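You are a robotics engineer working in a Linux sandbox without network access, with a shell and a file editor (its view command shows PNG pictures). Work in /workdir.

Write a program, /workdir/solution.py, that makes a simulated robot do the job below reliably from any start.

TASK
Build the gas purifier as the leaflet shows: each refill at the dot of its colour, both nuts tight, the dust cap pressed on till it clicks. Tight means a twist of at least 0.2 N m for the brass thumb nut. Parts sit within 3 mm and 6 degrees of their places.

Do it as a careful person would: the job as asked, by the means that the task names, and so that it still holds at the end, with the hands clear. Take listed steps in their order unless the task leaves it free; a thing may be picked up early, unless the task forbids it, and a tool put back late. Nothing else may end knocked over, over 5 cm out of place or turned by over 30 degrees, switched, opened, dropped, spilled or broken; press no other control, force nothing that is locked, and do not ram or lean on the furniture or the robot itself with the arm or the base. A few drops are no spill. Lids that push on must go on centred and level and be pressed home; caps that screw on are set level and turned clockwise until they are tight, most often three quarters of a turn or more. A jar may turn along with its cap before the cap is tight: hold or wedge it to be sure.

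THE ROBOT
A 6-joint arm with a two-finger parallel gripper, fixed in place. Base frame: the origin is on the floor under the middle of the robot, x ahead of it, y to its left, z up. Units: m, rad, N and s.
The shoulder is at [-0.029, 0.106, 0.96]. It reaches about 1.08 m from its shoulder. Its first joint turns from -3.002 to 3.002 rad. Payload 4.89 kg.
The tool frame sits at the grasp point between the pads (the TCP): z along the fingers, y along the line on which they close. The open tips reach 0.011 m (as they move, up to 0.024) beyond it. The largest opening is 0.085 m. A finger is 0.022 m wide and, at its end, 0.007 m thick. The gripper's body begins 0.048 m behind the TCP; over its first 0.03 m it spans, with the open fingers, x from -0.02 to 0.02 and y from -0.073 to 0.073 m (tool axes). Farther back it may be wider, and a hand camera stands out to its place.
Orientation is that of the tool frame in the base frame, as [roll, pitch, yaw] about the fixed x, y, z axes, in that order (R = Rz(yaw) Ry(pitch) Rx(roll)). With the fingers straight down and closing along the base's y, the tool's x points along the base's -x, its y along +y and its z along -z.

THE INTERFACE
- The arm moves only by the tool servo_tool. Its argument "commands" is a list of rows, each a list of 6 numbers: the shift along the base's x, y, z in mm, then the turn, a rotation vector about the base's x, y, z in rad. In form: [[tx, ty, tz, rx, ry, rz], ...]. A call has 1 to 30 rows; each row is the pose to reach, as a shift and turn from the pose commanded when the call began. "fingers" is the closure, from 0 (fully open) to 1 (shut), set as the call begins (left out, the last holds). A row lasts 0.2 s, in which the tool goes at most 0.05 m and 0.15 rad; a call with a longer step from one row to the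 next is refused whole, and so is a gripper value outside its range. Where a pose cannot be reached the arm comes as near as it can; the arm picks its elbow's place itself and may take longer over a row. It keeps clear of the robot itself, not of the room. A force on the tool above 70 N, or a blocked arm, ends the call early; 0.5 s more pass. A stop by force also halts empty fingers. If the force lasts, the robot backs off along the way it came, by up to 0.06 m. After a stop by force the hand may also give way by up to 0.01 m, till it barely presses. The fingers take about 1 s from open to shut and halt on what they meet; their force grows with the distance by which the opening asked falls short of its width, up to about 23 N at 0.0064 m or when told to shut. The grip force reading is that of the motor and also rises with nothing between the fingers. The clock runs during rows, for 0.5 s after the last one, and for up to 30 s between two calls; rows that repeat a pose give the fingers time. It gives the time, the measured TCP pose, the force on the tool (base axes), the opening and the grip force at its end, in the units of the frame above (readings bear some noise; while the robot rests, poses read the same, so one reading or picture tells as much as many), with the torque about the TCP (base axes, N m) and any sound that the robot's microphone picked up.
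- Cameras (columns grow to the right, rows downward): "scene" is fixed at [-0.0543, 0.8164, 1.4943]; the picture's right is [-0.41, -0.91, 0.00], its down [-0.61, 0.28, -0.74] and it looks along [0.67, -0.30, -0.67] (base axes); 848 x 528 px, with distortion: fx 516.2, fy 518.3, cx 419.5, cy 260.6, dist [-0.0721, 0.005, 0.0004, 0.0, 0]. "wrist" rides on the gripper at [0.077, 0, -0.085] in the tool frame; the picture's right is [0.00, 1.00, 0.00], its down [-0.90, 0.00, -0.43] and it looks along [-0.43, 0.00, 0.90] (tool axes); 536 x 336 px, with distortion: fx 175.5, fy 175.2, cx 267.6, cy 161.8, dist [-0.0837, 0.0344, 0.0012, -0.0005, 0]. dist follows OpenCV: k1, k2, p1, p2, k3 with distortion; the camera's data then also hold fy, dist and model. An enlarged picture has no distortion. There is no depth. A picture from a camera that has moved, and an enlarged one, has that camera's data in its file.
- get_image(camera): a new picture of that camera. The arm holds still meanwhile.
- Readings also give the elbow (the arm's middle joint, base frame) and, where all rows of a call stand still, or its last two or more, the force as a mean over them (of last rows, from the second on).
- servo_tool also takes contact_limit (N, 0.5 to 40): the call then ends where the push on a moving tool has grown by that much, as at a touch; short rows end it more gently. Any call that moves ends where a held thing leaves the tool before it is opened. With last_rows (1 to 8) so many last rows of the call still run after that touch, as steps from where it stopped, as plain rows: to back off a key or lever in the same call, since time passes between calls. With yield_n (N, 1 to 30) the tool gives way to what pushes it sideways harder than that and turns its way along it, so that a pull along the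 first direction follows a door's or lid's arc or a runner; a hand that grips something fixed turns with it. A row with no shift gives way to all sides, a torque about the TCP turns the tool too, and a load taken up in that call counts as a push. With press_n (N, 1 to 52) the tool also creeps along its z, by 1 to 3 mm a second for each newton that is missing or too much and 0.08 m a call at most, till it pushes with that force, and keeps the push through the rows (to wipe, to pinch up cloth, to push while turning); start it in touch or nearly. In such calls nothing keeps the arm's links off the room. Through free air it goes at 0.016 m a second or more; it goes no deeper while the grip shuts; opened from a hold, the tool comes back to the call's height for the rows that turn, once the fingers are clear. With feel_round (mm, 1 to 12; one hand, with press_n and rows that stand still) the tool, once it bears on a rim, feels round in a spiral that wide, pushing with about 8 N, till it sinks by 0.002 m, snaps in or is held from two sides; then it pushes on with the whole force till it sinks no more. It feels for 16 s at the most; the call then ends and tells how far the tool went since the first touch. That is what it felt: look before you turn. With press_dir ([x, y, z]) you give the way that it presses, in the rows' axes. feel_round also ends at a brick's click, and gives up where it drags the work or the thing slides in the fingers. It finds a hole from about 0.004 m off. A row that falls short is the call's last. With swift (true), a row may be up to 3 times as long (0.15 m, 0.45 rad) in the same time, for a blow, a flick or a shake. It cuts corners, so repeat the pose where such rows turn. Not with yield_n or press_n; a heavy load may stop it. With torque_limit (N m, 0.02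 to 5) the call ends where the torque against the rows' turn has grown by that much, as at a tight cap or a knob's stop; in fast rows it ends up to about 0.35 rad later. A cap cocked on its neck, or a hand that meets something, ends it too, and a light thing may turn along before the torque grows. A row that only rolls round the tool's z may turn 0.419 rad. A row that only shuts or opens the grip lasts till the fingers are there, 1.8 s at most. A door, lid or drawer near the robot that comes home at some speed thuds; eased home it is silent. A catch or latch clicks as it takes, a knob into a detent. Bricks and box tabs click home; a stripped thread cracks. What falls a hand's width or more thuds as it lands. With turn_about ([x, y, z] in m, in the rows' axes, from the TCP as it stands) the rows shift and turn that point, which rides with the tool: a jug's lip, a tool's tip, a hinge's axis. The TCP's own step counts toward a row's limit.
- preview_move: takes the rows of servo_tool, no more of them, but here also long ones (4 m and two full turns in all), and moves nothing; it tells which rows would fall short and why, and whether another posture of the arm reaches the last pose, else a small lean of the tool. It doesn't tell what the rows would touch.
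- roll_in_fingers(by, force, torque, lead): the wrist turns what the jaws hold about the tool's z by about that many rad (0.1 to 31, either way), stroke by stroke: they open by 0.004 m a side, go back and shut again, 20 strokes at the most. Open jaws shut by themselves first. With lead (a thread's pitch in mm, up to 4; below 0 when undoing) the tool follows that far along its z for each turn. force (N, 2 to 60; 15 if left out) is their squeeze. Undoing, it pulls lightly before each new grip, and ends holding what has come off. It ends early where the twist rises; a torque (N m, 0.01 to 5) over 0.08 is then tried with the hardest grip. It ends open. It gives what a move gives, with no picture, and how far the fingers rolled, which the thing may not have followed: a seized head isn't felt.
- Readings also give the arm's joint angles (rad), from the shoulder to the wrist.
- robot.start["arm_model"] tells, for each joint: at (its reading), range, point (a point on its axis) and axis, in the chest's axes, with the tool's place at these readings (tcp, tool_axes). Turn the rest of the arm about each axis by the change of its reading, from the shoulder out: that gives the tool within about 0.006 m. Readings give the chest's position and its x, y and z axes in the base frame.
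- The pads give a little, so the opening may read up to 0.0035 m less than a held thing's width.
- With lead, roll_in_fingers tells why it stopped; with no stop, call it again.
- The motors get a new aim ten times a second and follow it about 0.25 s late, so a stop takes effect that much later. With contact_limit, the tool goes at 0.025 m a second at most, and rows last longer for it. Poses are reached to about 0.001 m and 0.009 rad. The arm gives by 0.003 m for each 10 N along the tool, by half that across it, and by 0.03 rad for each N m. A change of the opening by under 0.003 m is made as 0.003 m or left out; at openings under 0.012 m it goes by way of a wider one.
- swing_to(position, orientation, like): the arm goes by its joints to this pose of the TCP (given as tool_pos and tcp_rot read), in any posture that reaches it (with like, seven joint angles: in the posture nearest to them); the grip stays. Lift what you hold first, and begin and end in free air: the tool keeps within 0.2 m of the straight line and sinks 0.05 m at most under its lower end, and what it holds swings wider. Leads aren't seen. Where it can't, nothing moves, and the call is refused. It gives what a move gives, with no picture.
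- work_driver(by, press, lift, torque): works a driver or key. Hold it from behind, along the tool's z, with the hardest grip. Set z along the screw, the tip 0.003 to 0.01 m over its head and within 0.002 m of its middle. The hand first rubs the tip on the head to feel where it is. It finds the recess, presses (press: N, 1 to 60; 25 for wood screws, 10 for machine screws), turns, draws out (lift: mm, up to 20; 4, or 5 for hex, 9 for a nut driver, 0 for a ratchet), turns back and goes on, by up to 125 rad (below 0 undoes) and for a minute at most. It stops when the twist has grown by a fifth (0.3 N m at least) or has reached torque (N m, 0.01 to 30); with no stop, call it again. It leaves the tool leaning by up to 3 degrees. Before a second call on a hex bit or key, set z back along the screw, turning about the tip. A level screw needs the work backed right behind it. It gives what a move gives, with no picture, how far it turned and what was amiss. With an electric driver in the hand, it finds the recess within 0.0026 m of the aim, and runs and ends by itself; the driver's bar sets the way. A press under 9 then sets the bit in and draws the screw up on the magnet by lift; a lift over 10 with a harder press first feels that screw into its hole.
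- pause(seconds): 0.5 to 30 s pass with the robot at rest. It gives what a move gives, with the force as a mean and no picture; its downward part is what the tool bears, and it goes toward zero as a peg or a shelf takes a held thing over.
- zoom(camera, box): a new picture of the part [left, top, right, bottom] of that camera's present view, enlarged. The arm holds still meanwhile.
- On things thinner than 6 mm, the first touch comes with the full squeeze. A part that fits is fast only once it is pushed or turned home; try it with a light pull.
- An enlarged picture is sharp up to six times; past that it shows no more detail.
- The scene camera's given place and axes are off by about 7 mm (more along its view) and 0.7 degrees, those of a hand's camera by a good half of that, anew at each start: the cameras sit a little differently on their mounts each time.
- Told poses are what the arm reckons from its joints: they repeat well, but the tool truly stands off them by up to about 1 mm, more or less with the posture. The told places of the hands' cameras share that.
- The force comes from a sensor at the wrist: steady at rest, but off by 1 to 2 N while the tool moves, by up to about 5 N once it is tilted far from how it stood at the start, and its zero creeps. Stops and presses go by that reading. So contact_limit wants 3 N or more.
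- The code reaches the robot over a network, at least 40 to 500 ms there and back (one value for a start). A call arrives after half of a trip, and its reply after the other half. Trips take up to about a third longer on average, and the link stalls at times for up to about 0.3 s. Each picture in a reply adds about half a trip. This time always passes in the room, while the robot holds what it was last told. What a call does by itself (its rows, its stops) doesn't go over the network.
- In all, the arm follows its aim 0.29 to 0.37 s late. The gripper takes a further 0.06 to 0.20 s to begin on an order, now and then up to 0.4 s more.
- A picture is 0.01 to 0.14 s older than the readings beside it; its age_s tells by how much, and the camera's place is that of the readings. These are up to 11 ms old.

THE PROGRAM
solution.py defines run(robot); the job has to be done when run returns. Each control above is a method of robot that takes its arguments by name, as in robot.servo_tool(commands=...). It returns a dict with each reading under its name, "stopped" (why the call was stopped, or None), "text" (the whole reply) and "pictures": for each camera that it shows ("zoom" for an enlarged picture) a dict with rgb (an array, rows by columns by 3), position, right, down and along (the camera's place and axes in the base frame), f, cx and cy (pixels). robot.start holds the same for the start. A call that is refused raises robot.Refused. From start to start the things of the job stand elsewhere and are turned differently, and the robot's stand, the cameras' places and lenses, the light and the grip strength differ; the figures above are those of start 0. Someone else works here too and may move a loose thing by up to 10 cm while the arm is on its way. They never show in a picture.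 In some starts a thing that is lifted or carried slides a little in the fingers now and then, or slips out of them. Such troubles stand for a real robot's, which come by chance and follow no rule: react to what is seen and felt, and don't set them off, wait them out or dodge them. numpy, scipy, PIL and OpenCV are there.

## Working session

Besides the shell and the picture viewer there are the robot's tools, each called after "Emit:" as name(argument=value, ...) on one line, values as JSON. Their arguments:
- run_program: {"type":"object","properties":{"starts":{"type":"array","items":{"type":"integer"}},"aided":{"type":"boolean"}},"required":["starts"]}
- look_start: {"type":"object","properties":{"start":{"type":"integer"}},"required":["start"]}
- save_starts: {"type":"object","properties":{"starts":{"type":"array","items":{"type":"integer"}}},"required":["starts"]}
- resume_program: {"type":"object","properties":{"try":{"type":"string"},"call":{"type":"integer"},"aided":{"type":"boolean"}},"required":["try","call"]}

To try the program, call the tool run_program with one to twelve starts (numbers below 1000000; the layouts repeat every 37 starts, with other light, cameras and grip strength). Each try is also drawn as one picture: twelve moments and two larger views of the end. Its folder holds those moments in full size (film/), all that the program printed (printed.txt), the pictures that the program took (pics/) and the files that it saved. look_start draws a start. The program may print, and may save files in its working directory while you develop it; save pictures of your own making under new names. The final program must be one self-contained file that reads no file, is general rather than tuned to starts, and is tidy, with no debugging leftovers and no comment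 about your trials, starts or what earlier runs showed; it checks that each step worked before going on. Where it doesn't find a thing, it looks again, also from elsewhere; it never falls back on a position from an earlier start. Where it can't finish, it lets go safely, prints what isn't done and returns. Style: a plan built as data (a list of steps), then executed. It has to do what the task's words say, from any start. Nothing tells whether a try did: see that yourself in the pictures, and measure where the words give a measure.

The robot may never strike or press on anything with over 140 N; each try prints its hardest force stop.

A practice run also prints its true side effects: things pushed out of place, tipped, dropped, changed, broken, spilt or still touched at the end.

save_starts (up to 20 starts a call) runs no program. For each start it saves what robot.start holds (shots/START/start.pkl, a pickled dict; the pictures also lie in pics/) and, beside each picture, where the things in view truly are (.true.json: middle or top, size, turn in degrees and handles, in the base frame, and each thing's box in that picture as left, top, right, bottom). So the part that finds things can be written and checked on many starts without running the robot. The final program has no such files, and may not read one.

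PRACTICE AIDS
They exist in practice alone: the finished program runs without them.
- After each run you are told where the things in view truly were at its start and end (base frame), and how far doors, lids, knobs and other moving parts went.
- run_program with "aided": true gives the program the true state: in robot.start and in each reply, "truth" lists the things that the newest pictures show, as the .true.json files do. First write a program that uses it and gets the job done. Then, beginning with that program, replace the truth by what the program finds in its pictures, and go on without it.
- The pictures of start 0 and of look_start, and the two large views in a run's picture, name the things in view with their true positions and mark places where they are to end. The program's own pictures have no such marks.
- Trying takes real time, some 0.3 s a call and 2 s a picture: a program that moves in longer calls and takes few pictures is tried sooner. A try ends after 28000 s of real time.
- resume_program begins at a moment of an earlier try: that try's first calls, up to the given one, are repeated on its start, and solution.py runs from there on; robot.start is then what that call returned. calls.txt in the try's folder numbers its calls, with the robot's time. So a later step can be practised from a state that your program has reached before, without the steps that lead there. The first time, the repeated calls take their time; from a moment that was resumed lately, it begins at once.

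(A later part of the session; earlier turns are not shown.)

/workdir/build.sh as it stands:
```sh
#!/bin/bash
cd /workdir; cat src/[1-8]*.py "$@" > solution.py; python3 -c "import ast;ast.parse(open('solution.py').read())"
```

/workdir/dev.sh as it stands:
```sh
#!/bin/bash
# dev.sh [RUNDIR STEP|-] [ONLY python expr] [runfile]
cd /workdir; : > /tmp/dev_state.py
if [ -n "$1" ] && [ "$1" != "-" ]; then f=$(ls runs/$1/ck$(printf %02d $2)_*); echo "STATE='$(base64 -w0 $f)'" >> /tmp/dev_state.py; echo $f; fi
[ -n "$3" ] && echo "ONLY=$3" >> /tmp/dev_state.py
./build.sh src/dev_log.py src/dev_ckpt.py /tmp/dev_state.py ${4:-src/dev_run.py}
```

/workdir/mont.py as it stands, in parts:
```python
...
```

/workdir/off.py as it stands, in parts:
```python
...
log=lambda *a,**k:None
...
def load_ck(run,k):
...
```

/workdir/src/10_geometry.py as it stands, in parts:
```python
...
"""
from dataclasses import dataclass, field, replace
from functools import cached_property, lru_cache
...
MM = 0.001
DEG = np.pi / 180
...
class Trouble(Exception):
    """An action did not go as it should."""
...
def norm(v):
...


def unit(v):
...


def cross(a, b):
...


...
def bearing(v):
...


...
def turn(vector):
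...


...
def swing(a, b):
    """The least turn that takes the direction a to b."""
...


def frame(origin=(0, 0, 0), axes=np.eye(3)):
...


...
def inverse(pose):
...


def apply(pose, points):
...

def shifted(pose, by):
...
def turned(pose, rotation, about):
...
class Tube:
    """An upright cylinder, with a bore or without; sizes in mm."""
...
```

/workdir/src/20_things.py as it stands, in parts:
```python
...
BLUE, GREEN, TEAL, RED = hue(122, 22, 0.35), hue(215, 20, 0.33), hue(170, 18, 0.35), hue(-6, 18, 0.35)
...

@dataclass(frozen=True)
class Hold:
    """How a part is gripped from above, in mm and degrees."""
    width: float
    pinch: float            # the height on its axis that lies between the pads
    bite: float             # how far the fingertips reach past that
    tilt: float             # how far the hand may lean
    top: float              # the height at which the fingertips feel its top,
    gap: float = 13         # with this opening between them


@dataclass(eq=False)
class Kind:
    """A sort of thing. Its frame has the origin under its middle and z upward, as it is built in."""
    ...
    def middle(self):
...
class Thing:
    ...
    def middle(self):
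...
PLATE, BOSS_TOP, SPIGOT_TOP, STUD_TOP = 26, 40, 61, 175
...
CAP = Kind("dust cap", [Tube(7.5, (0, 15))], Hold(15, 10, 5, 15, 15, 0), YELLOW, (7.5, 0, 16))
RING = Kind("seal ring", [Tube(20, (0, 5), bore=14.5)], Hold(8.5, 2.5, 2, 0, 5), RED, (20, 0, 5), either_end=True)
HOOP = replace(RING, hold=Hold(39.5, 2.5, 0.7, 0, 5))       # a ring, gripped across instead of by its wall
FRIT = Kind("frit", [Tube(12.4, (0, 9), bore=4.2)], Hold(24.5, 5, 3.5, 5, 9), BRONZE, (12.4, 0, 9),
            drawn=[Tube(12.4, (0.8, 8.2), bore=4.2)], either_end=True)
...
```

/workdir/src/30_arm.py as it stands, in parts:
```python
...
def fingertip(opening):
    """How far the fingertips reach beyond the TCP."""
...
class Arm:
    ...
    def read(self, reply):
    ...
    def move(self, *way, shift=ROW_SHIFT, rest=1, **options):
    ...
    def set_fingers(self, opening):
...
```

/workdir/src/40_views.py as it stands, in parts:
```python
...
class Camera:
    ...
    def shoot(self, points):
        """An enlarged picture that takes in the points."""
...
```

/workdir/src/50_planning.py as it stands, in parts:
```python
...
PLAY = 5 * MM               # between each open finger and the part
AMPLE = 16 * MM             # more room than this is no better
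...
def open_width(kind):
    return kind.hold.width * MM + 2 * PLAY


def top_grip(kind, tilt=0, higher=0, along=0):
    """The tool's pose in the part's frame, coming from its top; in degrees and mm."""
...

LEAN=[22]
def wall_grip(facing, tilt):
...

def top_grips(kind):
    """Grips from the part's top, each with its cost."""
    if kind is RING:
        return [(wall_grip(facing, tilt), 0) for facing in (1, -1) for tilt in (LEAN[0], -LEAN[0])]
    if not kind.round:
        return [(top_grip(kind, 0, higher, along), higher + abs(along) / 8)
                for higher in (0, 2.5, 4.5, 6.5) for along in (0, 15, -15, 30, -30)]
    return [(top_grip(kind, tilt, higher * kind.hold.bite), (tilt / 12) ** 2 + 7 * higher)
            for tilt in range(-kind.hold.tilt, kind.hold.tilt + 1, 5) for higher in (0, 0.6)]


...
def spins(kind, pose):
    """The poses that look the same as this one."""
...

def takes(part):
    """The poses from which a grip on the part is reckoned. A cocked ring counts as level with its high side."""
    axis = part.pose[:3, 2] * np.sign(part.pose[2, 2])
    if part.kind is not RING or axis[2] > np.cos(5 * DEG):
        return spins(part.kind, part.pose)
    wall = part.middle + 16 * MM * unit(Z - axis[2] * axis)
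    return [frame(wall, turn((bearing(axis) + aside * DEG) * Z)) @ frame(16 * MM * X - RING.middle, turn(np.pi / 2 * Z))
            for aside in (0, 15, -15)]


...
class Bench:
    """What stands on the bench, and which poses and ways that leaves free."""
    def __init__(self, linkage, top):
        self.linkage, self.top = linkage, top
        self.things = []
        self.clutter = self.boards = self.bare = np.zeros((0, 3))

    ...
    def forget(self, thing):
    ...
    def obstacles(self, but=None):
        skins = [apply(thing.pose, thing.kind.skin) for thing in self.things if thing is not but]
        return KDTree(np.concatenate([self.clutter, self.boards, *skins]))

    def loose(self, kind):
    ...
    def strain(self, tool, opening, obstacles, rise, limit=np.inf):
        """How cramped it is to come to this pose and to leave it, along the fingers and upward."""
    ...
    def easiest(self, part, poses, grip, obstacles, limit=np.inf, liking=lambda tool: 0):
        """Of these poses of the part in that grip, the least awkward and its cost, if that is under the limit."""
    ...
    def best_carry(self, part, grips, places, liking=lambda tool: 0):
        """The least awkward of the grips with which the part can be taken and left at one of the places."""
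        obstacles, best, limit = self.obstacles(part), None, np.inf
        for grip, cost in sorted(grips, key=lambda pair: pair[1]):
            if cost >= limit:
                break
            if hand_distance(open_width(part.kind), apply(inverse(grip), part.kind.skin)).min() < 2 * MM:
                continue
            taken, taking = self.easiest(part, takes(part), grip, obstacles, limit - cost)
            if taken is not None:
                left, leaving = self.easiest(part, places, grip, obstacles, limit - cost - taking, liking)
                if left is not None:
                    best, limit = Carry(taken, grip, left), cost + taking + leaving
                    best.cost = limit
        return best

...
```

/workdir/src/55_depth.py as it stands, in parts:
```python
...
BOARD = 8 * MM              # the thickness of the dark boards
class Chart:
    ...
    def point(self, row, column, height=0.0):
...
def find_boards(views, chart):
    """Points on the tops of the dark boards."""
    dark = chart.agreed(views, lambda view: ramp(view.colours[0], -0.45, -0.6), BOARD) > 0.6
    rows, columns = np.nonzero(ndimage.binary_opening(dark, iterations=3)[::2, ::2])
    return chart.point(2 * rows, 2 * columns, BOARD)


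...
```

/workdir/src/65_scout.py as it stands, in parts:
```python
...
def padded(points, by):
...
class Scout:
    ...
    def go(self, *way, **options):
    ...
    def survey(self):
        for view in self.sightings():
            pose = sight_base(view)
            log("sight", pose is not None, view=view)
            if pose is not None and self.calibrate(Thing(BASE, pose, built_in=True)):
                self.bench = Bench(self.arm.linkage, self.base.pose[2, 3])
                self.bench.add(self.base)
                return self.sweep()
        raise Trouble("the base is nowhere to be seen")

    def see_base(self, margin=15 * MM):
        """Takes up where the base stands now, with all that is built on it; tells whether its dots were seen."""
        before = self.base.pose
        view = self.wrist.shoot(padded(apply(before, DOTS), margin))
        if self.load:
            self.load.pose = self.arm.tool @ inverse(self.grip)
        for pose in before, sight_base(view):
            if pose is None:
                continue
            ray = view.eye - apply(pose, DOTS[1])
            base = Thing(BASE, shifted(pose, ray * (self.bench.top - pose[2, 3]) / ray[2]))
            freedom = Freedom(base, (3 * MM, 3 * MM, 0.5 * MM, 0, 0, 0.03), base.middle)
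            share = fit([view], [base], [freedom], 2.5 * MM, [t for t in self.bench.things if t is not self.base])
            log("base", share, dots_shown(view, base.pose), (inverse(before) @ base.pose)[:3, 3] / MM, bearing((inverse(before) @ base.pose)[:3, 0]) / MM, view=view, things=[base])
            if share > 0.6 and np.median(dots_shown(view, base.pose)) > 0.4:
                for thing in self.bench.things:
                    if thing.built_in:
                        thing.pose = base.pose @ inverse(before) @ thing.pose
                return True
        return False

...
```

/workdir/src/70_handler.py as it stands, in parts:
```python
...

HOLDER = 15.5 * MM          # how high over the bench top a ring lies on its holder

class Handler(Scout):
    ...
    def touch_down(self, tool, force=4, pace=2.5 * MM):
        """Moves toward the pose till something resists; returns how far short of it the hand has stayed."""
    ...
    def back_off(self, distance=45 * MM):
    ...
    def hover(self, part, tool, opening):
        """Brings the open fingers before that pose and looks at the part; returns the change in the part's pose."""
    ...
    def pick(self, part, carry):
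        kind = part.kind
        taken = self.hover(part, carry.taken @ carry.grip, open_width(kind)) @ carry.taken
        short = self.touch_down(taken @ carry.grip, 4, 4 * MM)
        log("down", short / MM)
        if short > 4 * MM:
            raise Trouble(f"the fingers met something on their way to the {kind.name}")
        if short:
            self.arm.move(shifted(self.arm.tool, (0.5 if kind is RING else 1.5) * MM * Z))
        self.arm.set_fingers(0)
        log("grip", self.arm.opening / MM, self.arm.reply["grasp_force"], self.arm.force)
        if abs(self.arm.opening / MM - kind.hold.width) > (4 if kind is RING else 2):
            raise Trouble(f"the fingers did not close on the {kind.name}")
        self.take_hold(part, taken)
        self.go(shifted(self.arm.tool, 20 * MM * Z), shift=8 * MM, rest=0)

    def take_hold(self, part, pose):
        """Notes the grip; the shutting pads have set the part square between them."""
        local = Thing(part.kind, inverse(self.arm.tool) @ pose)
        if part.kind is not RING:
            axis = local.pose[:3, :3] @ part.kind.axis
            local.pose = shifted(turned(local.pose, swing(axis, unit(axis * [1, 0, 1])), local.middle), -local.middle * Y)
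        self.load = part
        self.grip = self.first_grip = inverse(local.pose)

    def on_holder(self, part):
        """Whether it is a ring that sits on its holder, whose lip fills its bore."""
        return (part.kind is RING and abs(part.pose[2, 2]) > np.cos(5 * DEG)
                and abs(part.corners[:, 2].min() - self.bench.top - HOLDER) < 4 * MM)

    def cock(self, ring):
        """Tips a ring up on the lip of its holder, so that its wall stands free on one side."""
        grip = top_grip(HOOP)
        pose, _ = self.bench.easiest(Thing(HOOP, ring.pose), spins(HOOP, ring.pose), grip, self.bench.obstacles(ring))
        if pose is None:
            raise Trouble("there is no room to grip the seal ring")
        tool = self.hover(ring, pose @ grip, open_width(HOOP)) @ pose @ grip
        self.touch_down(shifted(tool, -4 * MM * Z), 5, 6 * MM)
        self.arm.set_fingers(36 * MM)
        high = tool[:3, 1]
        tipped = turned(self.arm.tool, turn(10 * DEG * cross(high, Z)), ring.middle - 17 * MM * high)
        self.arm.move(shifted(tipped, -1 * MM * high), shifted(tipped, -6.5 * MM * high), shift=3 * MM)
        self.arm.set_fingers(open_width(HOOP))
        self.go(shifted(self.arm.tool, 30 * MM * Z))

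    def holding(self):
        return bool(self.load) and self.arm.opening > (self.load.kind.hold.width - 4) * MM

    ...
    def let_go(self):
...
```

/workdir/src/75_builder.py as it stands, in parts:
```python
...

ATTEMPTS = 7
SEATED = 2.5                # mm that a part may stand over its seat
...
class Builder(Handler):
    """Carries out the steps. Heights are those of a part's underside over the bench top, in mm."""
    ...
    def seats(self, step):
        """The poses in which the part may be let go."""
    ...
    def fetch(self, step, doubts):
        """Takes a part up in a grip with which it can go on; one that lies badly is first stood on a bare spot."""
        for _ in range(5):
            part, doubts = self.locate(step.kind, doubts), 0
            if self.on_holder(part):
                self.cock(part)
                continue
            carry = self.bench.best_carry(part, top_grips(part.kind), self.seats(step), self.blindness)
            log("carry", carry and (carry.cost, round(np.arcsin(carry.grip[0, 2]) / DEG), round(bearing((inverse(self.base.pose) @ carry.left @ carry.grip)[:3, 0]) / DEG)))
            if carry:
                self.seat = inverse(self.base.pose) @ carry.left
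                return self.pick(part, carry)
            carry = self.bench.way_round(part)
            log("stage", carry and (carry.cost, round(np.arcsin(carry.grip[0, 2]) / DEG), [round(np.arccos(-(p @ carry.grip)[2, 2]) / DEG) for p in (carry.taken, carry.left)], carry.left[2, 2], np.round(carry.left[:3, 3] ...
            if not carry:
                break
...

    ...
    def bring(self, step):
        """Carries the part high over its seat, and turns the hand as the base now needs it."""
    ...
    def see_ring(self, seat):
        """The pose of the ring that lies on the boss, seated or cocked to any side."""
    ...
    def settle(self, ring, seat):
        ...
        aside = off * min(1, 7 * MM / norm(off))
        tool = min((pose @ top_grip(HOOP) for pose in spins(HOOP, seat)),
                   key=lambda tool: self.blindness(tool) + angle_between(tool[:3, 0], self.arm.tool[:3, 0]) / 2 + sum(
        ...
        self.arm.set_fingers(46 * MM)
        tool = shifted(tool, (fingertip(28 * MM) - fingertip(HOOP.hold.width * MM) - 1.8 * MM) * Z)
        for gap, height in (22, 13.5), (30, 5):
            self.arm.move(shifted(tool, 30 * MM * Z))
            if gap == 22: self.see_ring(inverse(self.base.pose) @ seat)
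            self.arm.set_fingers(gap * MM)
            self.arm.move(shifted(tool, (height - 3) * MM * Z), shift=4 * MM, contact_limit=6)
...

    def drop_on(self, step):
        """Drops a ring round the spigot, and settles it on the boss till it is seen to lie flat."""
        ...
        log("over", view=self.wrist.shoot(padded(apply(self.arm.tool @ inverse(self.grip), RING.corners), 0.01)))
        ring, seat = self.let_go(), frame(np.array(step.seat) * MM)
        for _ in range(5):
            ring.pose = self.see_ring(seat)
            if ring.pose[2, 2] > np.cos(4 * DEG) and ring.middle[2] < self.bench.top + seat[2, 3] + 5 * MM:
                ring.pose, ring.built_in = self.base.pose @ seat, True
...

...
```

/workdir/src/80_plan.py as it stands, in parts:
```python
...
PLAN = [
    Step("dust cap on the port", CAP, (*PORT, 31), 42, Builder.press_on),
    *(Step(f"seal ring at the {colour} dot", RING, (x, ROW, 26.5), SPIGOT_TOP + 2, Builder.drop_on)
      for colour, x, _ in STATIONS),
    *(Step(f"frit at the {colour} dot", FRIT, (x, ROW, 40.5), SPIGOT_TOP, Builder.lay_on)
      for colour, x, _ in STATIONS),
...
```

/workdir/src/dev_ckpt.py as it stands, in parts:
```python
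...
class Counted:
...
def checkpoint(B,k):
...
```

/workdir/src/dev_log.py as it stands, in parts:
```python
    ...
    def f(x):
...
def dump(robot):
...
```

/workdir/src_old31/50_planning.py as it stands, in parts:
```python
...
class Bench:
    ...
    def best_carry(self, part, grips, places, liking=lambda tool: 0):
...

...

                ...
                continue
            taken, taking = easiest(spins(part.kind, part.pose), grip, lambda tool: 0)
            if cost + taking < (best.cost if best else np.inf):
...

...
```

View /workdir/v/a.png

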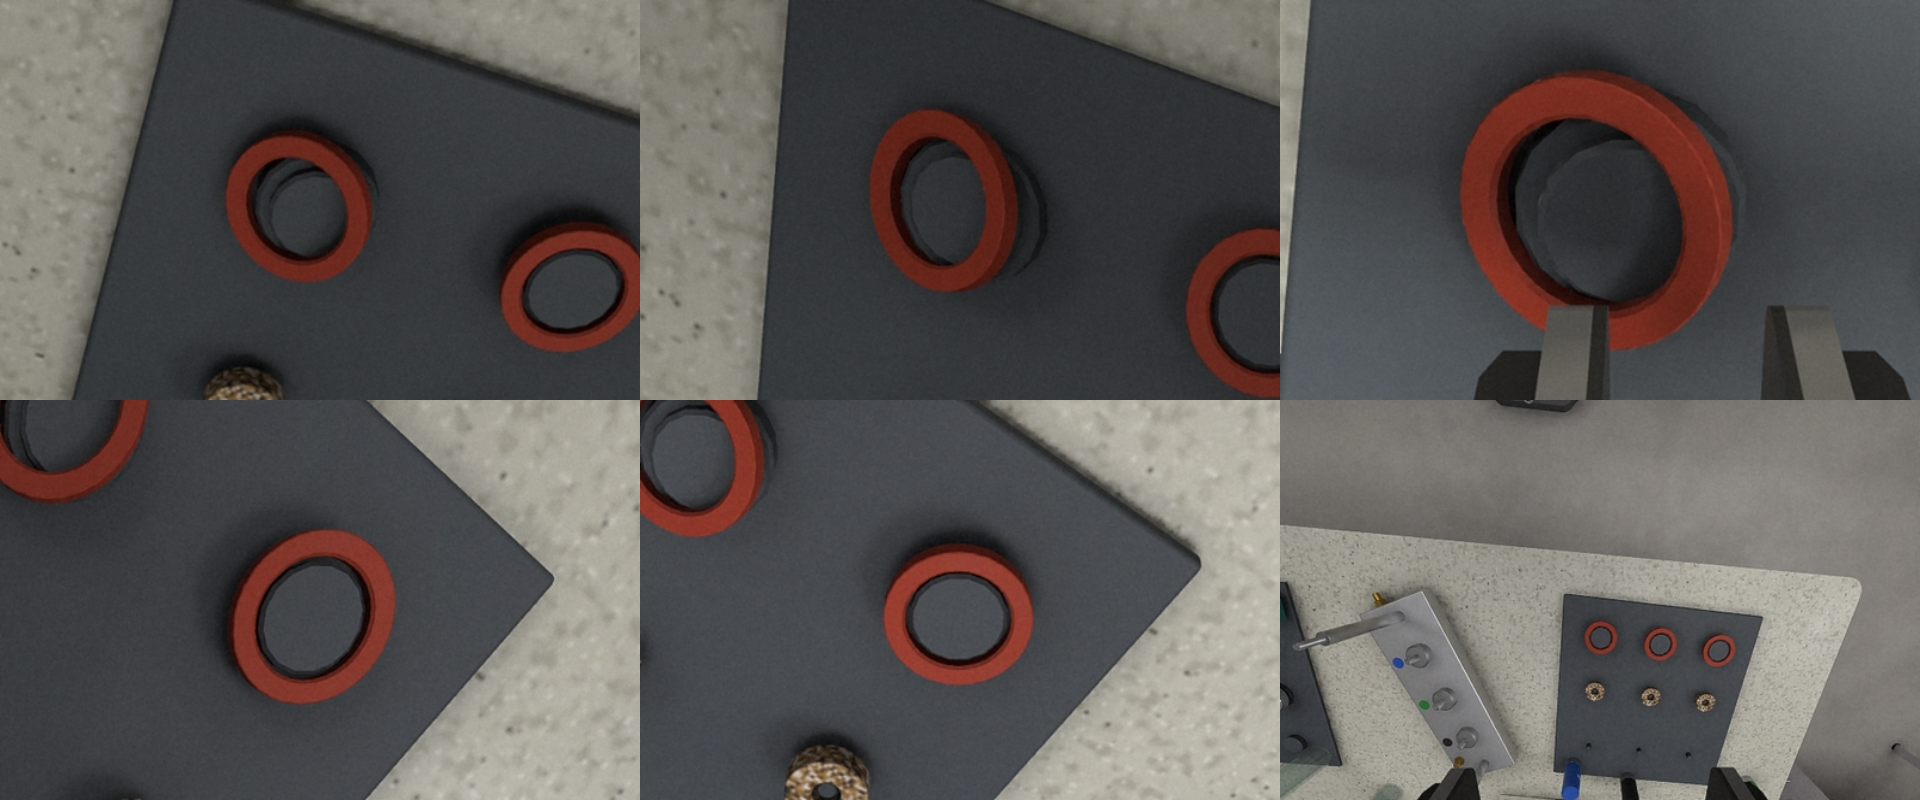

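```bash
cd /workdir && cp -r src src_old38 && cat > /tmp/ed.py <<'E'
import os; os.chdir('/workdir')
def sub(f,a,b,n=1):
    s=open(f).read(); assert s.count(a)>=1,(f,a); open(f,'w').write(s.replace(a,b) if n==0 else s.replace(a,b,n))
def cut(f,start,end,new=''):
    s=open(f).read(); i=s.index(start); j=s.index(end,i); open(f,'w').write(s[:i]+new+s[j:])
G,T,A,V,F,P,D,FI,SE,SC,H,B,PL=['src/'+n+'.py' for n in '10_geometry 20_things 30_arm 40_views 45_fitting 50_planning 55_depth 60_finding 62_search 65_scout 70_handler 75_builder 80_plan'.split()]
E
cp /tmp/ed.py v/ed.py; python3 - <<'E'
exec(open('/workdir/v/ed.py').read())
sub(G,'import dataclass, field, replace','import dataclass, field')
cut(T,'Hold(8.5, 2.5, 2, 0, 5)','\nFRIT','Hold(16, 2.5, 2.3, 0, 5, give=23.5), RED, (20, 0, 5), either_end=True)\nHOLDER = Kind("ring holder", [Tube(17, (-7, 0)), Tube(13.5, (0, 4))])')
sub(T,'''    gap: float = 13         # with this opening between them
''','''    gap: float = 13         # with this opening between them
    give: float = 0         # how much wider it is before it is squeezed
''')
cut(P,'LEAN=[22]','def top_grips'); 
cut(P,'    if kind is RING:\n        return [(wall','    if not kind.round:')
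cut(P,'def takes(part)','@dataclass\nclass Carry')
sub(P,'takes(part), grip','spins(part.kind, part.pose), grip')
sub(P,'return kind.hold.width * MM + 2 * PLAY','return (kind.hold.width + kind.hold.give) * MM + 2 * PLAY')
sub(P,'self.clutter = self.boards = self.bare =','self.clutter = self.boards = self.holders = self.bare =')
sub(P,'[self.clutter, self.boards, *skins]','[self.clutter, self.boards, self.holders, *skins]')
sub(SC,'Bench(self.arm.linkage, self.base.pose[2, 3])','Bench(self.arm.linkage, self.base.pose[2, 3] - 1 * MM)')
sub(SC,'ray * (self.bench.top - pose[2, 3]) / ray[2]','ray * (self.level - pose[2, 3]) / ray[2]')
sub(SC,'''        before = self.base.pose
''','''        before = self.base.pose
''')
sub(SC,'(self.level - pose[2, 3])','(before[2, 3] - pose[2, 3])')
sub(H,'HOLDER = 15.5 * MM ','PERCH = 15.5 * MM  '); sub(H,'self.bench.top - HOLDER','self.bench.top - PERCH')
sub(H,'''        if abs(self.arm.opening / MM - kind.hold.width) > (4 if kind is RING else 2):''','''        if not -2 < self.arm.opening / MM - kind.hold.width < kind.hold.give + 2:''')
sub(H,'''        if short:
            self.arm.move(shifted(self.arm.tool, (0.5 if kind is RING else 1.5) * MM * Z))''','''        if short:
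            self.arm.move(shifted(self.arm.tool, (fingertip(kind.hold.width * MM) - fingertip(open_width(kind))) * Z))''')
cut(H,'        if part.kind is not RING:\n            axis','        self.load = part','''        axis = local.pose[:3, :3] @ part.kind.axis
        local.pose = shifted(turned(local.pose, swing(axis, unit(axis * [1, 0, 1])), local.middle), -local.middle * Y)
''')
cut(H,'    def cock(self','    def holding(','''    def unseat(self, ring):
        """Tips a ring up on the lip of its holder and pushes it off, onto a free part of the board."""
        bench, opening, grip = self.bench, open_width(RING), top_grip(RING, higher=-2)
        obstacles = bench.obstacles(ring)
        standing = KDTree(obstacles.data[obstacles.data[:, 2] > bench.top + 1.3 * BOARD])

        def awkwardness(tool):
            spot = ring.middle - 40 * MM * tool[:3, 1]
            return (150 * max(35 * MM - standing.query(spot)[0], 0) - np.sum(norm(bench.boards - spot) < 50 * MM) / 30
                    + bench.strain(shifted(tool, 8 * MM * Z - 45 * MM * tool[:3, 1]), opening, obstacles, 0.1) / 3)

        pose, _ = bench.easiest(ring, spins(RING, ring.pose), grip, obstacles, liking=awkwardness)
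        if pose is None:
            raise Trouble("there is no room to grip the seal ring")
        pose = self.hover(ring, pose @ grip, opening) @ pose
        tool = pose @ grip
        high = tool[:3, 1]
        bench.holders = np.r_[bench.holders, ring.middle - RING.middle + HOLDER.skin]
        self.touch_down(tool, 5, 6 * MM)
        self.arm.set_fingers(36 * MM)
        tipped = turned(self.arm.tool, turn(10 * DEG * cross(high, Z)), ring.middle - 17 * MM * high)
        self.arm.move(shifted(tipped, -1 * MM * high), shifted(tipped, -6.5 * MM * high), shift=3 * MM)
        self.arm.set_fingers(opening)
        over = frame(ring.middle + (3.3 * MM + fingertip(opening)) * Z, tool[:3, :3])
        self.arm.move(shifted(over, -3 * MM * high))
        log("cocked", view=self.wrist.shoot(padded(ring.corners, 0.02)))
        self.arm.move(shifted(over, -46 * MM * high), shift=22 * MM)
        self.go(shifted(self.arm.tool, 30 * MM * Z))
        ring.pose = shifted(ring.pose, -40 * MM * high - 7 * MM * Z)
        log("pushed", view=self.wrist.shoot(padded(ring.corners, 0.04)))

''')
sub(B,'self.cock(part)','self.unseat(part)')
sub(B,'pose @ top_grip(HOOP) for pose in spins(HOOP, seat)','pose @ top_grip(RING) for pose in spins(RING, seat)')
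sub(B,'open_width(HOOP)','open_width(RING)',0)
sub(B,'(fingertip(28 * MM) - fingertip(HOOP.hold.width * MM) - 1.8 * MM)','(fingertip(26 * MM) - fingertip(RING.hold.width * MM) - 0.2 * MM)')
sub(B,'            if gap == 22: self.see_ring(inverse(self.base.pose) @ seat)\n','')
sub(B,'''        ring, seat = self.let_go(), frame(''','''        if VARIANT[0]:
            for height in SPIGOT_TOP - 7, BOSS_TOP + 2, PLATE + 1:
                s = self.arm.move(shifted(self.arm.tool, (height - self.height()) * MM * Z), shift=3 * MM, contact_limit=4)
                log("thread", self.height(), self.arm.opening / MM, self.arm.reply["grasp_force"], s and s[:60], view=self.wrist.shoot(padded(apply(self.arm.tool @ inverse(self.grip), RING.corners), 0.02)))
                if s or not self.holding(): break
        ring, seat = self.let_go(), frame(''')
sub(B,'ATTEMPTS = 7','VARIANT=[0]\nATTEMPTS = 7')
sub(B,'ring.middle[2] < self.bench.top + seat[2, 3] + 5 * MM','ring.middle[2] < (self.base.pose @ seat)[2, 3] + 5 * MM')
E
cat > src/dev_x.py <<'E'

def run(robot):
    import traceback
    B=ROBOT[0]=Builder(Counted(robot,robot.start))
    try:
        B.survey()
        for k in range(3):
            log('RING',k); step=PLAN[1+k]; VARIANT[0]=k!=1; checkpoint(B,1+k)
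            try:
                B.fetch(step,0)
                log('held',B.arm.opening/MM,view=B.wrist.shoot(padded(apply(B.arm.tool@inverse(B.grip),RING.corners),.015)))
                B.bring(step); B.drop_on(step)
            except Trouble as e:
                log('TROUBLE',e); B.bench.loose(RING)[0].built_in=True; B.load=None; B.arm.set_fingers(.05); B.back_off()
    except Exception as e:
        traceback.print_exc(); log('ERROR',repr(e))
    dump(B.robot)
E
./dev.sh - - "" src/dev_x.py; cat > /tmp/t.py <<'E'
exec(open('/workdir/off.py').read())
for run in '032_start2','032_start1':
  B=load_ck(run,1); b=B.bench; b.top-=.001; b.boards-=.001*Z
  def hov(ring,tool,o):
    print('push dir',np.round(-tool[:3,1],2),ring.middle.round(3),[np.round(f.middle-ring.middle,3)[:2].tolist() for f in b.loose(FRIT)][:1]); global T; T=tool; raise Trouble
  B.hover=hov
  for r in b.loose(RING):
    t=time.time()
    try: B.unseat(r)
    except Trouble as e: print(e,time.time()-t)
    old=r.pose; b.holders=np.r_[b.holders,r.middle-RING.middle+HOLDER.skin]; r.pose=shifted(r.pose,-.04*T[:3,1]); r.pose[2,3]=b.top+.008-.0005
    for k in 1,2,3:
        c=b.best_carry(r,top_grips(RING),B.seats(PLAN[k]),B.blindness); print('  ',k,c and (c.cost,c.grip[2,3],(c.taken@c.grip)[:3,1]@T[:3,1]))
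    b.forget(r)
E
timeout 200 python3 /tmp/t.py
```

```text
push dir [-0.  1. -0.] [0.436 0.592 0.768] [[0.05, 0.05]]
 2.5569651126861572
   1 (np.float64(8.011831085846152), np.float64(0.024881367362739305), np.float64(0.6427876096852536))
   2 (np.float64(7.116012428275825), np.float64(0.024881367362739305), np.float64(0.6427876096852536))
   3 (np.float64(7.972910662392591), np.float64(0.024881367362739305), np.float64(0.6427876096852536))
push dir [ 1. -0. -0.] [0.383 0.645 0.768] [[0.103, -0.003]]
 0.36251163482666016
   1 (np.float64(7.756361400159697), np.float64(0.024881367362739305), np.float64(0.6427876096852537))
   2 (np.float64(6.860542742589371), np.float64(0.024881367362739305), np.float64(0.6427876096852537))
   3 (np.float64(7.717440976706136), np.float64(0.024881367362739305), np.float64(0.6427876096852537))
push dir [ 1. -0. -0.] [0.33  0.698 0.767] [[0.156, -0.056]]
 0.35571837425231934
   1 (np.float64(7.760957184383484), np.float64(0.024881367362739305), np.float64(0.6427876096852537))
   2 (np.float64(6.8651385268131575), np.float64(0.024881367362739305), np.float64(0.6427876096852537))
   3 (np.float64(7.722036760929923), np.float64(0.024881367362739305), np.float64(0.6427876096852537))
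push dir [-0.  1. -0.] [0.395 0.552 0.767] [[0.05, 0.049]]
 0.30642127990722656
   1 (np.float64(7.996205515169803), np.float64(0.024881367362739305), np.float64(0.6427876096852536))
   2 (np.float64(7.526051173600601), np.float64(0.024881367362739305), np.float64(0.6427876096852536))
   3 (np.float64(8.499349107896403), np.float64(0.024881367362739305), np.float64(0.6427876096852536))
push dir [ 1. -0. -0.] [0.342 0.606 0.767] [[0.103, -0.005]]
 0.2327423095703125
   1 (np.float64(7.742994084265514), np.float64(0.024881367362739305), np.float64(0.6427876096852537))
   2 (np.float64(7.272839742696313), np.float64(0.024881367362739305), np.float64(0.6427876096852537))
   3 (np.float64(8.246137676992115), np.float64(0.024881367362739305), np.float64(0.6427876096852537))
push dir [ 1. -0. -0.] [0.29  0.66  0.767] [[0.155, -0.059]]
 0.23505282402038574
   1 (np.float64(7.7481853163621395), np.float64(0.024881367362739305), np.float64(0.6427876096852537))
   2 (np.float64(7.278030974792938), np.float64(0.024881367362739305), np.float64(0.6427876096852537))
   3 (np.float64(8.251328909088741), np.float64(0.024881367362739305), np.float64(0.6427876096852537))
```

```bash
cd /workdir && python3 - <<'E'
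exec(open('/workdir/v/ed.py').read())
cut(H,'        obstacles = bench.obstacles(ring)\n        standing','        pose, _ = bench.easiest(ring','''        bench.holders = np.r_[bench.holders, ring.middle - RING.middle + HOLDER.skin]
        obstacles = bench.obstacles(ring)
        standing = KDTree(obstacles.data[obstacles.data[:, 2] > bench.top + BOARD])

        def awkwardness(tool):
            """The cost of pushing the ring along the tool's -y, and of taking it up there."""
            spot = ring.middle - 40 * MM * tool[:3, 1] - 7 * MM * Z
            there = shifted(tool, spot - ring.middle + 2 * MM * Z)
            room = max(bench.room(turned(there, turn(angle * DEG * Z), spot), opening, obstacles) for angle in (65, 90, 115))
            return (min(bench.strain(shifted(tool, 8 * MM * Z - 46 * MM * tool[:3, 1]), opening, obstacles, 0.1), 40) / 3
                    + 10 * (1 - max(room, 0) / AMPLE) ** 2 + 500 * max(22 * MM - standing.query(spot)[0], 0)
                    + 8 * (1 - np.sum(norm(bench.boards - spot) < 50 * MM) / 300))

''')
sub(H,'''        bench.holders = np.r_[bench.holders, ring.middle - RING.middle + HOLDER.skin]
        self.touch_down''','''        self.touch_down''')
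sub(D,'return chart.point(2 * rows, 2 * columns, BOARD)','return chart.point(2 * rows, 2 * columns, BOARD - 1 * MM)')
E
sed -i 's/b.holders=np.r_\[b.holders,r.middle-RING.middle+HOLDER.skin\]; //; s/b.boards-=.001/b.boards-=.002/' /tmp/t.py; ./dev.sh - - "" src/dev_x.py; timeout 200 python3 /tmp/t.py | sed 's/np.float64//g'
```

```text
push dir [-0.34  0.94 -0.  ] [0.436 0.592 0.768] [[0.05, 0.05]]
 1.9375851154327393
   1 ((3.942326646118842), (0.024881367362739305), (-0.4999999999989997))
   2 ((3.046507988548515), (0.024881367362739305), (-0.4999999999989997))
   3 ((3.903406222665281), (0.024881367362739305), (-0.4999999999989997))
push dir [ 0.94 -0.34 -0.  ] [0.383 0.645 0.768] [[0.103, -0.003]]
 0.36103248596191406
   1 ((2.709019273968247), (0.024881367362739305), (-0.34202014332498504))
   2 ((1.8132006163979197), (0.024881367362739305), (-0.34202014332498504))
   3 ((2.6700988505146857), (0.024881367362739305), (-0.34202014332498504))
push dir [ 0.94 -0.34 -0.  ] [0.33  0.698 0.767] [[0.156, -0.056]]
 0.35188889503479004
   1 ((2.5263204663817618), (0.024881367362739305), (0.34202014332498515))
   2 ((1.6305018088114347), (0.024881367362739305), (0.34202014332498515))
   3 ((2.4874000429282006), (0.024881367362739305), (0.34202014332498515))
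push dir [-0.34  0.94 -0.  ] [0.395 0.552 0.767] [[0.05, 0.049]]
 0.3442671298980713
   1 ((3.931140395346116), (0.024881367362739305), (-0.4999999999989997))
   2 ((3.460986053776914), (0.024881367362739305), (-0.4999999999989997))
   3 ((4.434283988072718), (0.024881367362739305), (-0.4999999999989997))
push dir [ 0.94 -0.34 -0.  ] [0.342 0.606 0.767] [[0.103, -0.005]]
 0.35849452018737793
   1 ((2.8750167136556737), (0.024881367362739305), (0.34202014332498515))
   2 ((2.4048623720864724), (0.024881367362739305), (0.34202014332498515))
   3 ((3.3781603063822754), (0.024881367362739305), (0.34202014332498515))
push dir [ 0.94 -0.34 -0.  ] [0.29  0.66  0.767] [[0.155, -0.059]]
 0.34691500663757324
   1 ((2.7659124080295925), (0.024881367362739305), (0.34202014332498515))
   2 ((2.295758066460391), (0.024881367362739305), (0.34202014332498515))
   3 ((3.269056000756194), (0.024881367362739305), (0.34202014332498515))
```

```bash
cd /workdir && python3 - <<'E'
exec(open('/workdir/v/ed.py').read())
sub(H,'higher=-2)','higher=-4)'); sub(H,'spot - ring.middle + 2 * MM * Z','spot - ring.middle + 4 * MM * Z'); sub(H,'shifted(tool, 8 * MM * Z - 46','shifted(tool, 4 * MM * Z - 46')
sub(H,'500 * max(22 * MM','500 * max(25 * MM')
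E
./dev.sh - - "" src/dev_x.py; timeout 200 python3 /tmp/t.py | sed 's/np.float64//g' | grep -v "^   [13]"
```

```text
push dir [-0.34  0.94 -0.  ] [0.436 0.592 0.768] [[0.05, 0.05]]
 2.3196895122528076
   2 ((3.046507988548515), (0.024881367362739305), (-0.4999999999989997))
push dir [ 0.94 -0.34 -0.  ] [0.383 0.645 0.768] [[0.103, -0.003]]
 0.2856619358062744
   2 ((1.8132006163979197), (0.024881367362739305), (-0.34202014332498504))
push dir [ 0.94 -0.34 -0.  ] [0.33  0.698 0.767] [[0.156, -0.056]]
 0.29311442375183105
   2 ((1.6305018088114347), (0.024881367362739305), (0.34202014332498515))
push dir [-0.34  0.94 -0.  ] [0.395 0.552 0.767] [[0.05, 0.049]]
 0.22851228713989258
   2 ((3.460986053776914), (0.024881367362739305), (-0.4999999999989997))
push dir [ 0.94 -0.34 -0.  ] [0.342 0.606 0.767] [[0.103, -0.005]]
 0.22377967834472656
   2 ((2.4048623720864724), (0.024881367362739305), (0.34202014332498515))
push dir [ 0.94 -0.34 -0.  ] [0.29  0.66  0.767] [[0.155, -0.059]]
 0.22311902046203613
   2 ((2.295758066460391), (0.024881367362739305), (0.34202014332498515))
```

```bash
cd /workdir && cat > /tmp/t2.py <<'E'
exec(open('/workdir/off.py').read())
B=load_ck('032_start2',1); bench=B.bench; bench.top-=.001; bench.boards-=.002*Z
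ring=bench.loose(RING)[1]; opening, grip = open_width(RING), top_grip(RING, higher=-4)
print([((t.middle-ring.middle)*1e3).round(1).tolist() for t in bench.loose(RING)+bench.loose(FRIT)])
bench.holders = np.r_[bench.holders, ring.middle - RING.middle + HOLDER.skin]
obstacles = bench.obstacles(ring); standing = KDTree(obstacles.data[obstacles.data[:, 2] > bench.top + BOARD])
for p in spins(RING,ring.pose)[:36]:
    tool=p@grip
    spot = ring.middle - 40 * MM * tool[:3, 1] - 7 * MM * Z
    there = shifted(tool, spot - ring.middle + 4 * MM * Z)
    room = max(bench.room(turned(there, turn(angle * DEG * Z), spot), opening, obstacles) for angle in (65, 90, 115))
    print(round((bearing(-tool[:3,1])/DEG+45)%360), '%.1f'%bench.strain(shifted(tool, 4 * MM * Z - 46 * MM * tool[:3, 1]), opening, obstacles, 0.1), '%.1f %.1f'%(room*1e3,standing.query(spot)[0]*1e3), np.sum(norm(bench.boards - spot) < 50 * MM),'%.1f'%bench.strain(tool,opening,obstacles,.1))
E
timeout 200 python3 /tmp/t2.py | paste - - -
```

```text
[[53.0, -52.9, -0.0], [0.0, 0.0, 0.0], [-53.3, 53.0, -0.2], [102.7, -3.4, -0.3], [49.5, 49.8, -0.7], [-3.7, 102.6, -0.7]]	135 inf 0.2 23.1 305 2.5	145 inf 6.8 23.2 312 2.5
155 inf 9.2 22.9 308 2.5	165 inf 9.6 18.7 312 2.5	175 inf 10.4 16.2 314 2.5
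185 inf 10.5 16.2 300 inf	195 inf 9.6 18.5 282 inf	205 inf 9.4 22.8 262 2.5
215 inf 6.8 23.1 238 2.5	225 inf 5.9 23.2 217 2.5	235 inf 6.7 23.1 204 2.5
245 inf 9.6 23.0 190 2.5	255 inf 16.0 23.1 183 2.5	265 inf 16.0 23.2 176 2.5
275 inf 16.0 23.1 177 2.5	285 inf 16.0 23.0 180 2.5	295 inf 9.9 23.1 188 2.5
305 inf 6.2 23.2 201 2.5	315 inf 5.6 23.1 218 2.5	325 inf 6.5 23.0 235 2.5
335 inf 8.9 22.7 262 2.5	345 inf 9.7 18.3 280 2.5	355 inf 10.0 15.9 298 2.5
5 inf 10.1 15.9 314 2.5	15 inf 9.9 18.3 310 2.5	25 inf 8.9 22.7 311 2.5
35 inf 6.6 23.1 313 2.5	45 inf 0.1 23.0 306 2.5	55 inf 4.2 23.1 294 2.5
65 inf 0.2 23.2 287 2.5	75 inf 5.8 21.0 278 2.5	85 inf 14.3 18.5 282 2.5
95 inf 9.9 18.3 277 2.5	105 inf 9.7 20.9 283 2.5	115 inf 0.5 23.1 286 2.5
125 inf -1.5 23.0 295 2.5		
```

```bash
cd /workdir && python3 - <<'E'
exec(open('/workdir/v/ed.py').read())
sub(H,'''        bench.holders = np.r_[bench.holders, ring.middle - RING.middle + HOLDER.skin]
        obstacles = bench.obstacles(ring)
''','''        around = bench.obstacles(ring)
        bench.holders = np.r_[bench.holders, ring.middle - RING.middle + HOLDER.skin]
        obstacles = bench.obstacles(ring)
''')
sub(H,'46 * MM * tool[:3, 1]), opening, obstacles, 0.1), 40)','46 * MM * tool[:3, 1]), opening, around, 0.1), 40)')
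sub(H,'500 * max(25 * MM','500 * max(22 * MM')
sub(H,'+ 8 * (1 - np.sum(norm(bench.boards - spot) < 50 * MM) / 300))','+ max(215 - np.sum(norm(bench.boards - spot) < 50 * MM), 0) / 7)')
E
./dev.sh - - "" src/dev_x.py; timeout 200 python3 /tmp/t.py | sed 's/np.float64//g' | grep -v "^   [13]"
```

```text
push dir [ 0.98 -0.17 -0.  ] [0.436 0.592 0.768] [[0.05, 0.05]]
 2.536504030227661
   2 ((2.8201022877387207), (0.024881367362739305), (0.4999999999989998))
push dir [ 0.17 -0.98 -0.  ] [0.383 0.645 0.768] [[0.103, -0.003]]
 0.4211101531982422
   2 ((3.134560265436523), (0.024881367362739305), (-0.49999999999899974))
push dir [ 0.17 -0.98 -0.  ] [0.33  0.698 0.767] [[0.156, -0.056]]
 0.3510112762451172
   2 ((3.1056440125597815), (0.024881367362739305), (-0.49999999999899974))
push dir [ 0.94 -0.34 -0.  ] [0.395 0.552 0.767] [[0.05, 0.049]]
 0.4142024517059326
   2 ((0.9191082598879996), (0.024881367362739305), (0.1736481776665829))
push dir [ 0.17 -0.98 -0.  ] [0.342 0.606 0.767] [[0.103, -0.005]]
 0.3456432819366455
   2 ((3.5438672421502067), (0.024881367362739305), (-0.49999999999899974))
push dir [ 0.17 -0.98 -0.  ] [0.29  0.66  0.767] [[0.155, -0.059]]
 0.3512144088745117
   2 ((3.5130543652166364), (0.024881367362739305), (-0.49999999999899974))
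```

Emit:
run_program(starts=[2,4,7,16], aided=true)

```text
start 2: the program ran to its end; ended at 243 s after 166 calls; force stops 0; side effects: none; picture: runs/039_start2/film.png
truly, at the start (base frame, m): purifier base middle [0.656, 0.51, 0.838], turned -65.0 degrees; red seal ring middle [0.331, 0.699, 0.768], turned -45.0 degrees; bronze frit middle [0.38, 0.749, 0.768], turned -45.0 degrees; blue moisture refill middle [0.55, 0.706, 0.794], turned -45.0 degrees; clear sleeve middle [0.98, 0.431, 0.801], turned -121.0 degrees; sleeve head middle [0.802, 0.398, 0.772], turned -118.0 degrees; red seal ring middle [0.384, 0.646, 0.768], turned -45.0 degrees; bronze frit middle [0.433, 0.695, 0.768], turned -45.0 degrees; green oxygen refill middle [0.468, 0.822, 0.794], turned -36.0 degrees; clear sleeve middle [0.806, 0.541, 0.801], turned 76.0 degrees; sleeve head middle [0.859, 0.308, 0.772], turned -45.0 degrees; red seal ring middle [0.437, 0.593, 0.768], turned -45.0 degrees; bronze frit middle [0.486, 0.642, 0.768], turned -45.0 degrees; black hydrocarbon refill middle [0.509, 0.778, 0.794], turned 168.0 degrees; clear sleeve middle [0.936, 0.32, 0.809], turned -101.0 degrees; sleeve head middle [0.912, 0.255, 0.772], turned -45.0 degrees
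truly, at the end (base frame, m): purifier base middle [0.656, 0.51, 0.838], turned -65.0 degrees; red seal ring middle [0.367, 0.682, 0.76], turned 6.0 degrees; bronze frit middle [0.381, 0.75, 0.768], turned -45.0 degrees; blue moisture refill middle [0.551, 0.707, 0.794], turned -45.0 degrees; clear sleeve middle [0.98, 0.431, 0.801], turned -121.0 degrees; sleeve head middle [0.802, 0.398, 0.772], turned -118.0 degrees; red seal ring middle [0.382, 0.601, 0.76], turned -61.0 degrees; bronze frit middle [0.434, 0.697, 0.768], turned -45.0 degrees; green oxygen refill middle [0.469, 0.824, 0.794], turned -36.0 degrees; clear sleeve middle [0.806, 0.541, 0.801], turned 76.0 degrees; sleeve head middle [0.859, 0.308, 0.772], turned -45.0 degrees; bronze frit middle [0.488, 0.644, 0.768], turned -45.0 degrees; black hydrocarbon refill middle [0.51, 0.78, 0.794], turned 168.0 degrees; clear sleeve middle [0.936, 0.32, 0.809], turned -101.0 degrees; sleeve head middle [0.912, 0.255, 0.772], turned -45.0 degrees; filling parts board middle [0.445, 0.708, 0.76], turned -45.0 degrees

start 4: the program ran to its end; ended at 308 s after 198 calls; force stops 0; side effects: none; picture: runs/039_start4/film.png
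truly, at the start (base frame, m): purifier base middle [0.52, 0.537, 0.838], turned 68.0 degrees; red seal ring middle [0.214, 0.728, 0.768], turned -47.0 degrees; bronze frit middle [0.265, 0.776, 0.768], turned -47.0 degrees; blue moisture refill middle [0.472, 0.739, 0.794], turned 176.0 degrees; clear sleeve middle [0.735, 0.592, 0.801], turned 8.0 degrees; sleeve head middle [0.7, 0.396, 0.772], turned -45.0 degrees; red seal ring middle [0.266, 0.673, 0.768], turned -47.0 degrees; bronze frit middle [0.316, 0.722, 0.768], turned -47.0 degrees; green oxygen refill middle [0.29, 0.946, 0.786], turned 86.0 degrees; clear sleeve middle [0.902, 0.39, 0.801], turned 156.0 degrees; sleeve head middle [0.753, 0.343, 0.772], turned -45.0 degrees; red seal ring middle [0.317, 0.619, 0.768], turned -47.0 degrees; bronze frit middle [0.368, 0.667, 0.768], turned -47.0 degrees; black hydrocarbon refill middle [0.426, 0.813, 0.794], turned 161.0 degrees; clear sleeve middle [0.749, 0.481, 0.809], turned 126.0 degrees; sleeve head middle [0.806, 0.29, 0.772], turned -45.0 degrees
truly, at the end (base frame, m): purifier base middle [0.52, 0.537, 0.838], turned 68.0 degrees; red seal ring middle [0.227, 0.695, 0.765], turned -38.0 degrees; bronze frit middle [0.265, 0.776, 0.768], turned -47.0 degrees; blue moisture refill middle [0.472, 0.739, 0.794], turned 176.0 degrees; clear sleeve middle [0.735, 0.592, 0.801], turned 8.0 degrees; sleeve head middle [0.7, 0.396, 0.772], turned -45.0 degrees; red seal ring middle [0.519, 0.546, 0.779], turned -3.0 degrees; bronze frit middle [0.316, 0.722, 0.768], turned -47.0 degrees; green oxygen refill middle [0.29, 0.946, 0.786], turned 86.0 degrees; clear sleeve middle [0.902, 0.39, 0.801], turned 156.0 degrees; sleeve head middle [0.753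, 0.343, 0.772], turned -45.0 degrees; bronze frit middle [0.368, 0.667, 0.768], turned -47.0 degrees; black hydrocarbon refill middle [0.426, 0.813, 0.794], turned 161.0 degrees; clear sleeve middle [0.749, 0.481, 0.809], turned 126.0 degrees; sleeve head middle [0.806, 0.29, 0.772], turned -45.0 degrees; teal clamp bar middle [0.668, 0.258, 0.772], turned -45.0 degrees

start 7: the program ran to its end; ended at 300 s after 197 calls; force stops 0; side effects: none; picture: runs/039_start7/film.png
truly, at the start (base frame, m): purifier base middle [0.534, 0.521, 0.838], turned -86.0 degrees; red seal ring middle [0.224, 0.73, 0.768], turned -42.0 degrees; bronze frit middle [0.271, 0.782, 0.768], turned -42.0 degrees; blue moisture refill middle [0.435, 0.827, 0.794], turned -4.0 degrees; clear sleeve middle [0.938, 0.247, 0.801], turned -9.0 degrees; sleeve head middle [0.747, 0.412, 0.772], turned -154.0 degrees; red seal ring middle [0.28, 0.68, 0.768], turned -42.0 degrees; bronze frit middle [0.327, 0.732, 0.768], turned -42.0 degrees; green oxygen refill middle [0.371, 0.84, 0.794], turned 47.0 degrees; clear sleeve middle [0.862, 0.463, 0.801], turned 7.0 degrees; sleeve head middle [0.726, 0.356, 0.772], turned 40.0 degrees; red seal ring middle [0.336, 0.63, 0.768], turned -42.0 degrees; bronze frit middle [0.383, 0.682, 0.768], turned -42.0 degrees; black hydrocarbon refill middle [0.387, 0.799, 0.794], turned -42.0 degrees; clear sleeve middle [0.947, 0.375, 0.801], turned 21.0 degrees; sleeve head middle [0.836, 0.32, 0.772], turned 170.0 degrees
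truly, at the end (base frame, m): purifier base middle [0.534, 0.521, 0.838], turned -86.0 degrees; red seal ring middle [0.541, 0.455, 0.779], turned -16.0 degrees; bronze frit middle [0.271, 0.782, 0.768], turned -42.0 degrees; blue moisture refill middle [0.435, 0.827, 0.794], turned -4.0 degrees; clear sleeve middle [0.938, 0.247, 0.801], turned -9.0 degrees; sleeve head middle [0.747, 0.412, 0.772], turned -154.0 degrees; red seal ring middle [0.267, 0.639, 0.76], turned -58.0 degrees; bronze frit middle [0.327, 0.732, 0.768], turned -42.0 degrees; green oxygen refill middle [0.371, 0.84, 0.794], turned 47.0 degrees; clear sleeve middle [0.862, 0.463, 0.801], turned 7.0 degrees; sleeve head middle [0.726, 0.356, 0.772], turned 40.0 degrees; red seal ring middle [0.534, 0.574, 0.779], turned -67.0 degrees; bronze frit middle [0.383, 0.682, 0.768], turned -42.0 degrees; black hydrocarbon refill middle [0.387, 0.799, 0.794], turned -42.0 degrees; clear sleeve middle [0.947, 0.375, 0.801], turned 21.0 degrees; sleeve head middle [0.836, 0.32, 0.772], turned 170.0 degrees

start 16: the program ran to its end; ended at 254 s after 169 calls; force stops 0; side effects: none; picture: runs/039_start16/film.png
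truly, at the start (base frame, m): purifier base middle [0.62, 0.51, 0.838], turned -106.0 degrees; red seal ring middle [0.316, 0.683, 0.768], turned -41.0 degrees; bronze frit middle [0.362, 0.736, 0.768], turned -41.0 degrees; blue moisture refill middle [0.529, 0.769, 0.794], turned 103.0 degrees; clear sleeve middle [0.838, 0.566, 0.801], turned -153.0 degrees; sleeve head middle [0.781, 0.377, 0.772], turned 167.0 degrees; red seal ring middle [0.373, 0.634, 0.768], turned -41.0 degrees; bronze frit middle [0.419, 0.687, 0.768], turned -41.0 degrees; green oxygen refill middle [0.427, 0.837, 0.794], turned 167.0 degrees; clear sleeve middle [0.91, 0.492, 0.801], turned -99.0 degrees; sleeve head middle [0.854, 0.297, 0.772], turned -41.0 degrees; red seal ring middle [0.43, 0.585, 0.768], turned -41.0 degrees; bronze frit middle [0.475, 0.638, 0.768], turned -41.0 degrees; black hydrocarbon refill middle [0.468, 0.804, 0.794], turned -39.0 degrees; clear sleeve middle [0.994, 0.411, 0.801], turned 41.0 degrees; sleeve head middle [0.911, 0.248, 0.772], turned -41.0 degrees
truly, at the end (base frame, m): purifier base middle [0.62, 0.51, 0.838], turned -106.0 degrees; red seal ring middle [0.333, 0.648, 0.76], turned -28.0 degrees; bronze frit middle [0.362, 0.736, 0.768], turned -41.0 degrees; blue moisture refill middle [0.529, 0.769, 0.794], turned 103.0 degrees; clear sleeve middle [0.838, 0.566, 0.801], turned -153.0 degrees; sleeve head middle [0.781, 0.377, 0.772], turned 167.0 degrees; bronze frit middle [0.419, 0.687, 0.768], turned -41.0 degrees; green oxygen refill middle [0.427, 0.837, 0.794], turned 167.0 degrees; clear sleeve middle [0.91, 0.492, 0.801], turned -99.0 degrees; sleeve head middle [0.854, 0.297, 0.772], turned -41.0 degrees; red seal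 ring middle [0.466, 0.567, 0.76], turned -19.0 degrees; bronze frit middle [0.475, 0.638, 0.768], turned -41.0 degrees; black hydrocarbon refill middle [0.468, 0.804, 0.794], turned -39.0 degrees; clear sleeve middle [0.994, 0.411, 0.801], turned 41.0 degrees; sleeve head middle [0.911, 0.248, 0.772], turned -41.0 degrees; filling parts board middle [0.428, 0.699, 0.76], turned -41.0 degrees
```

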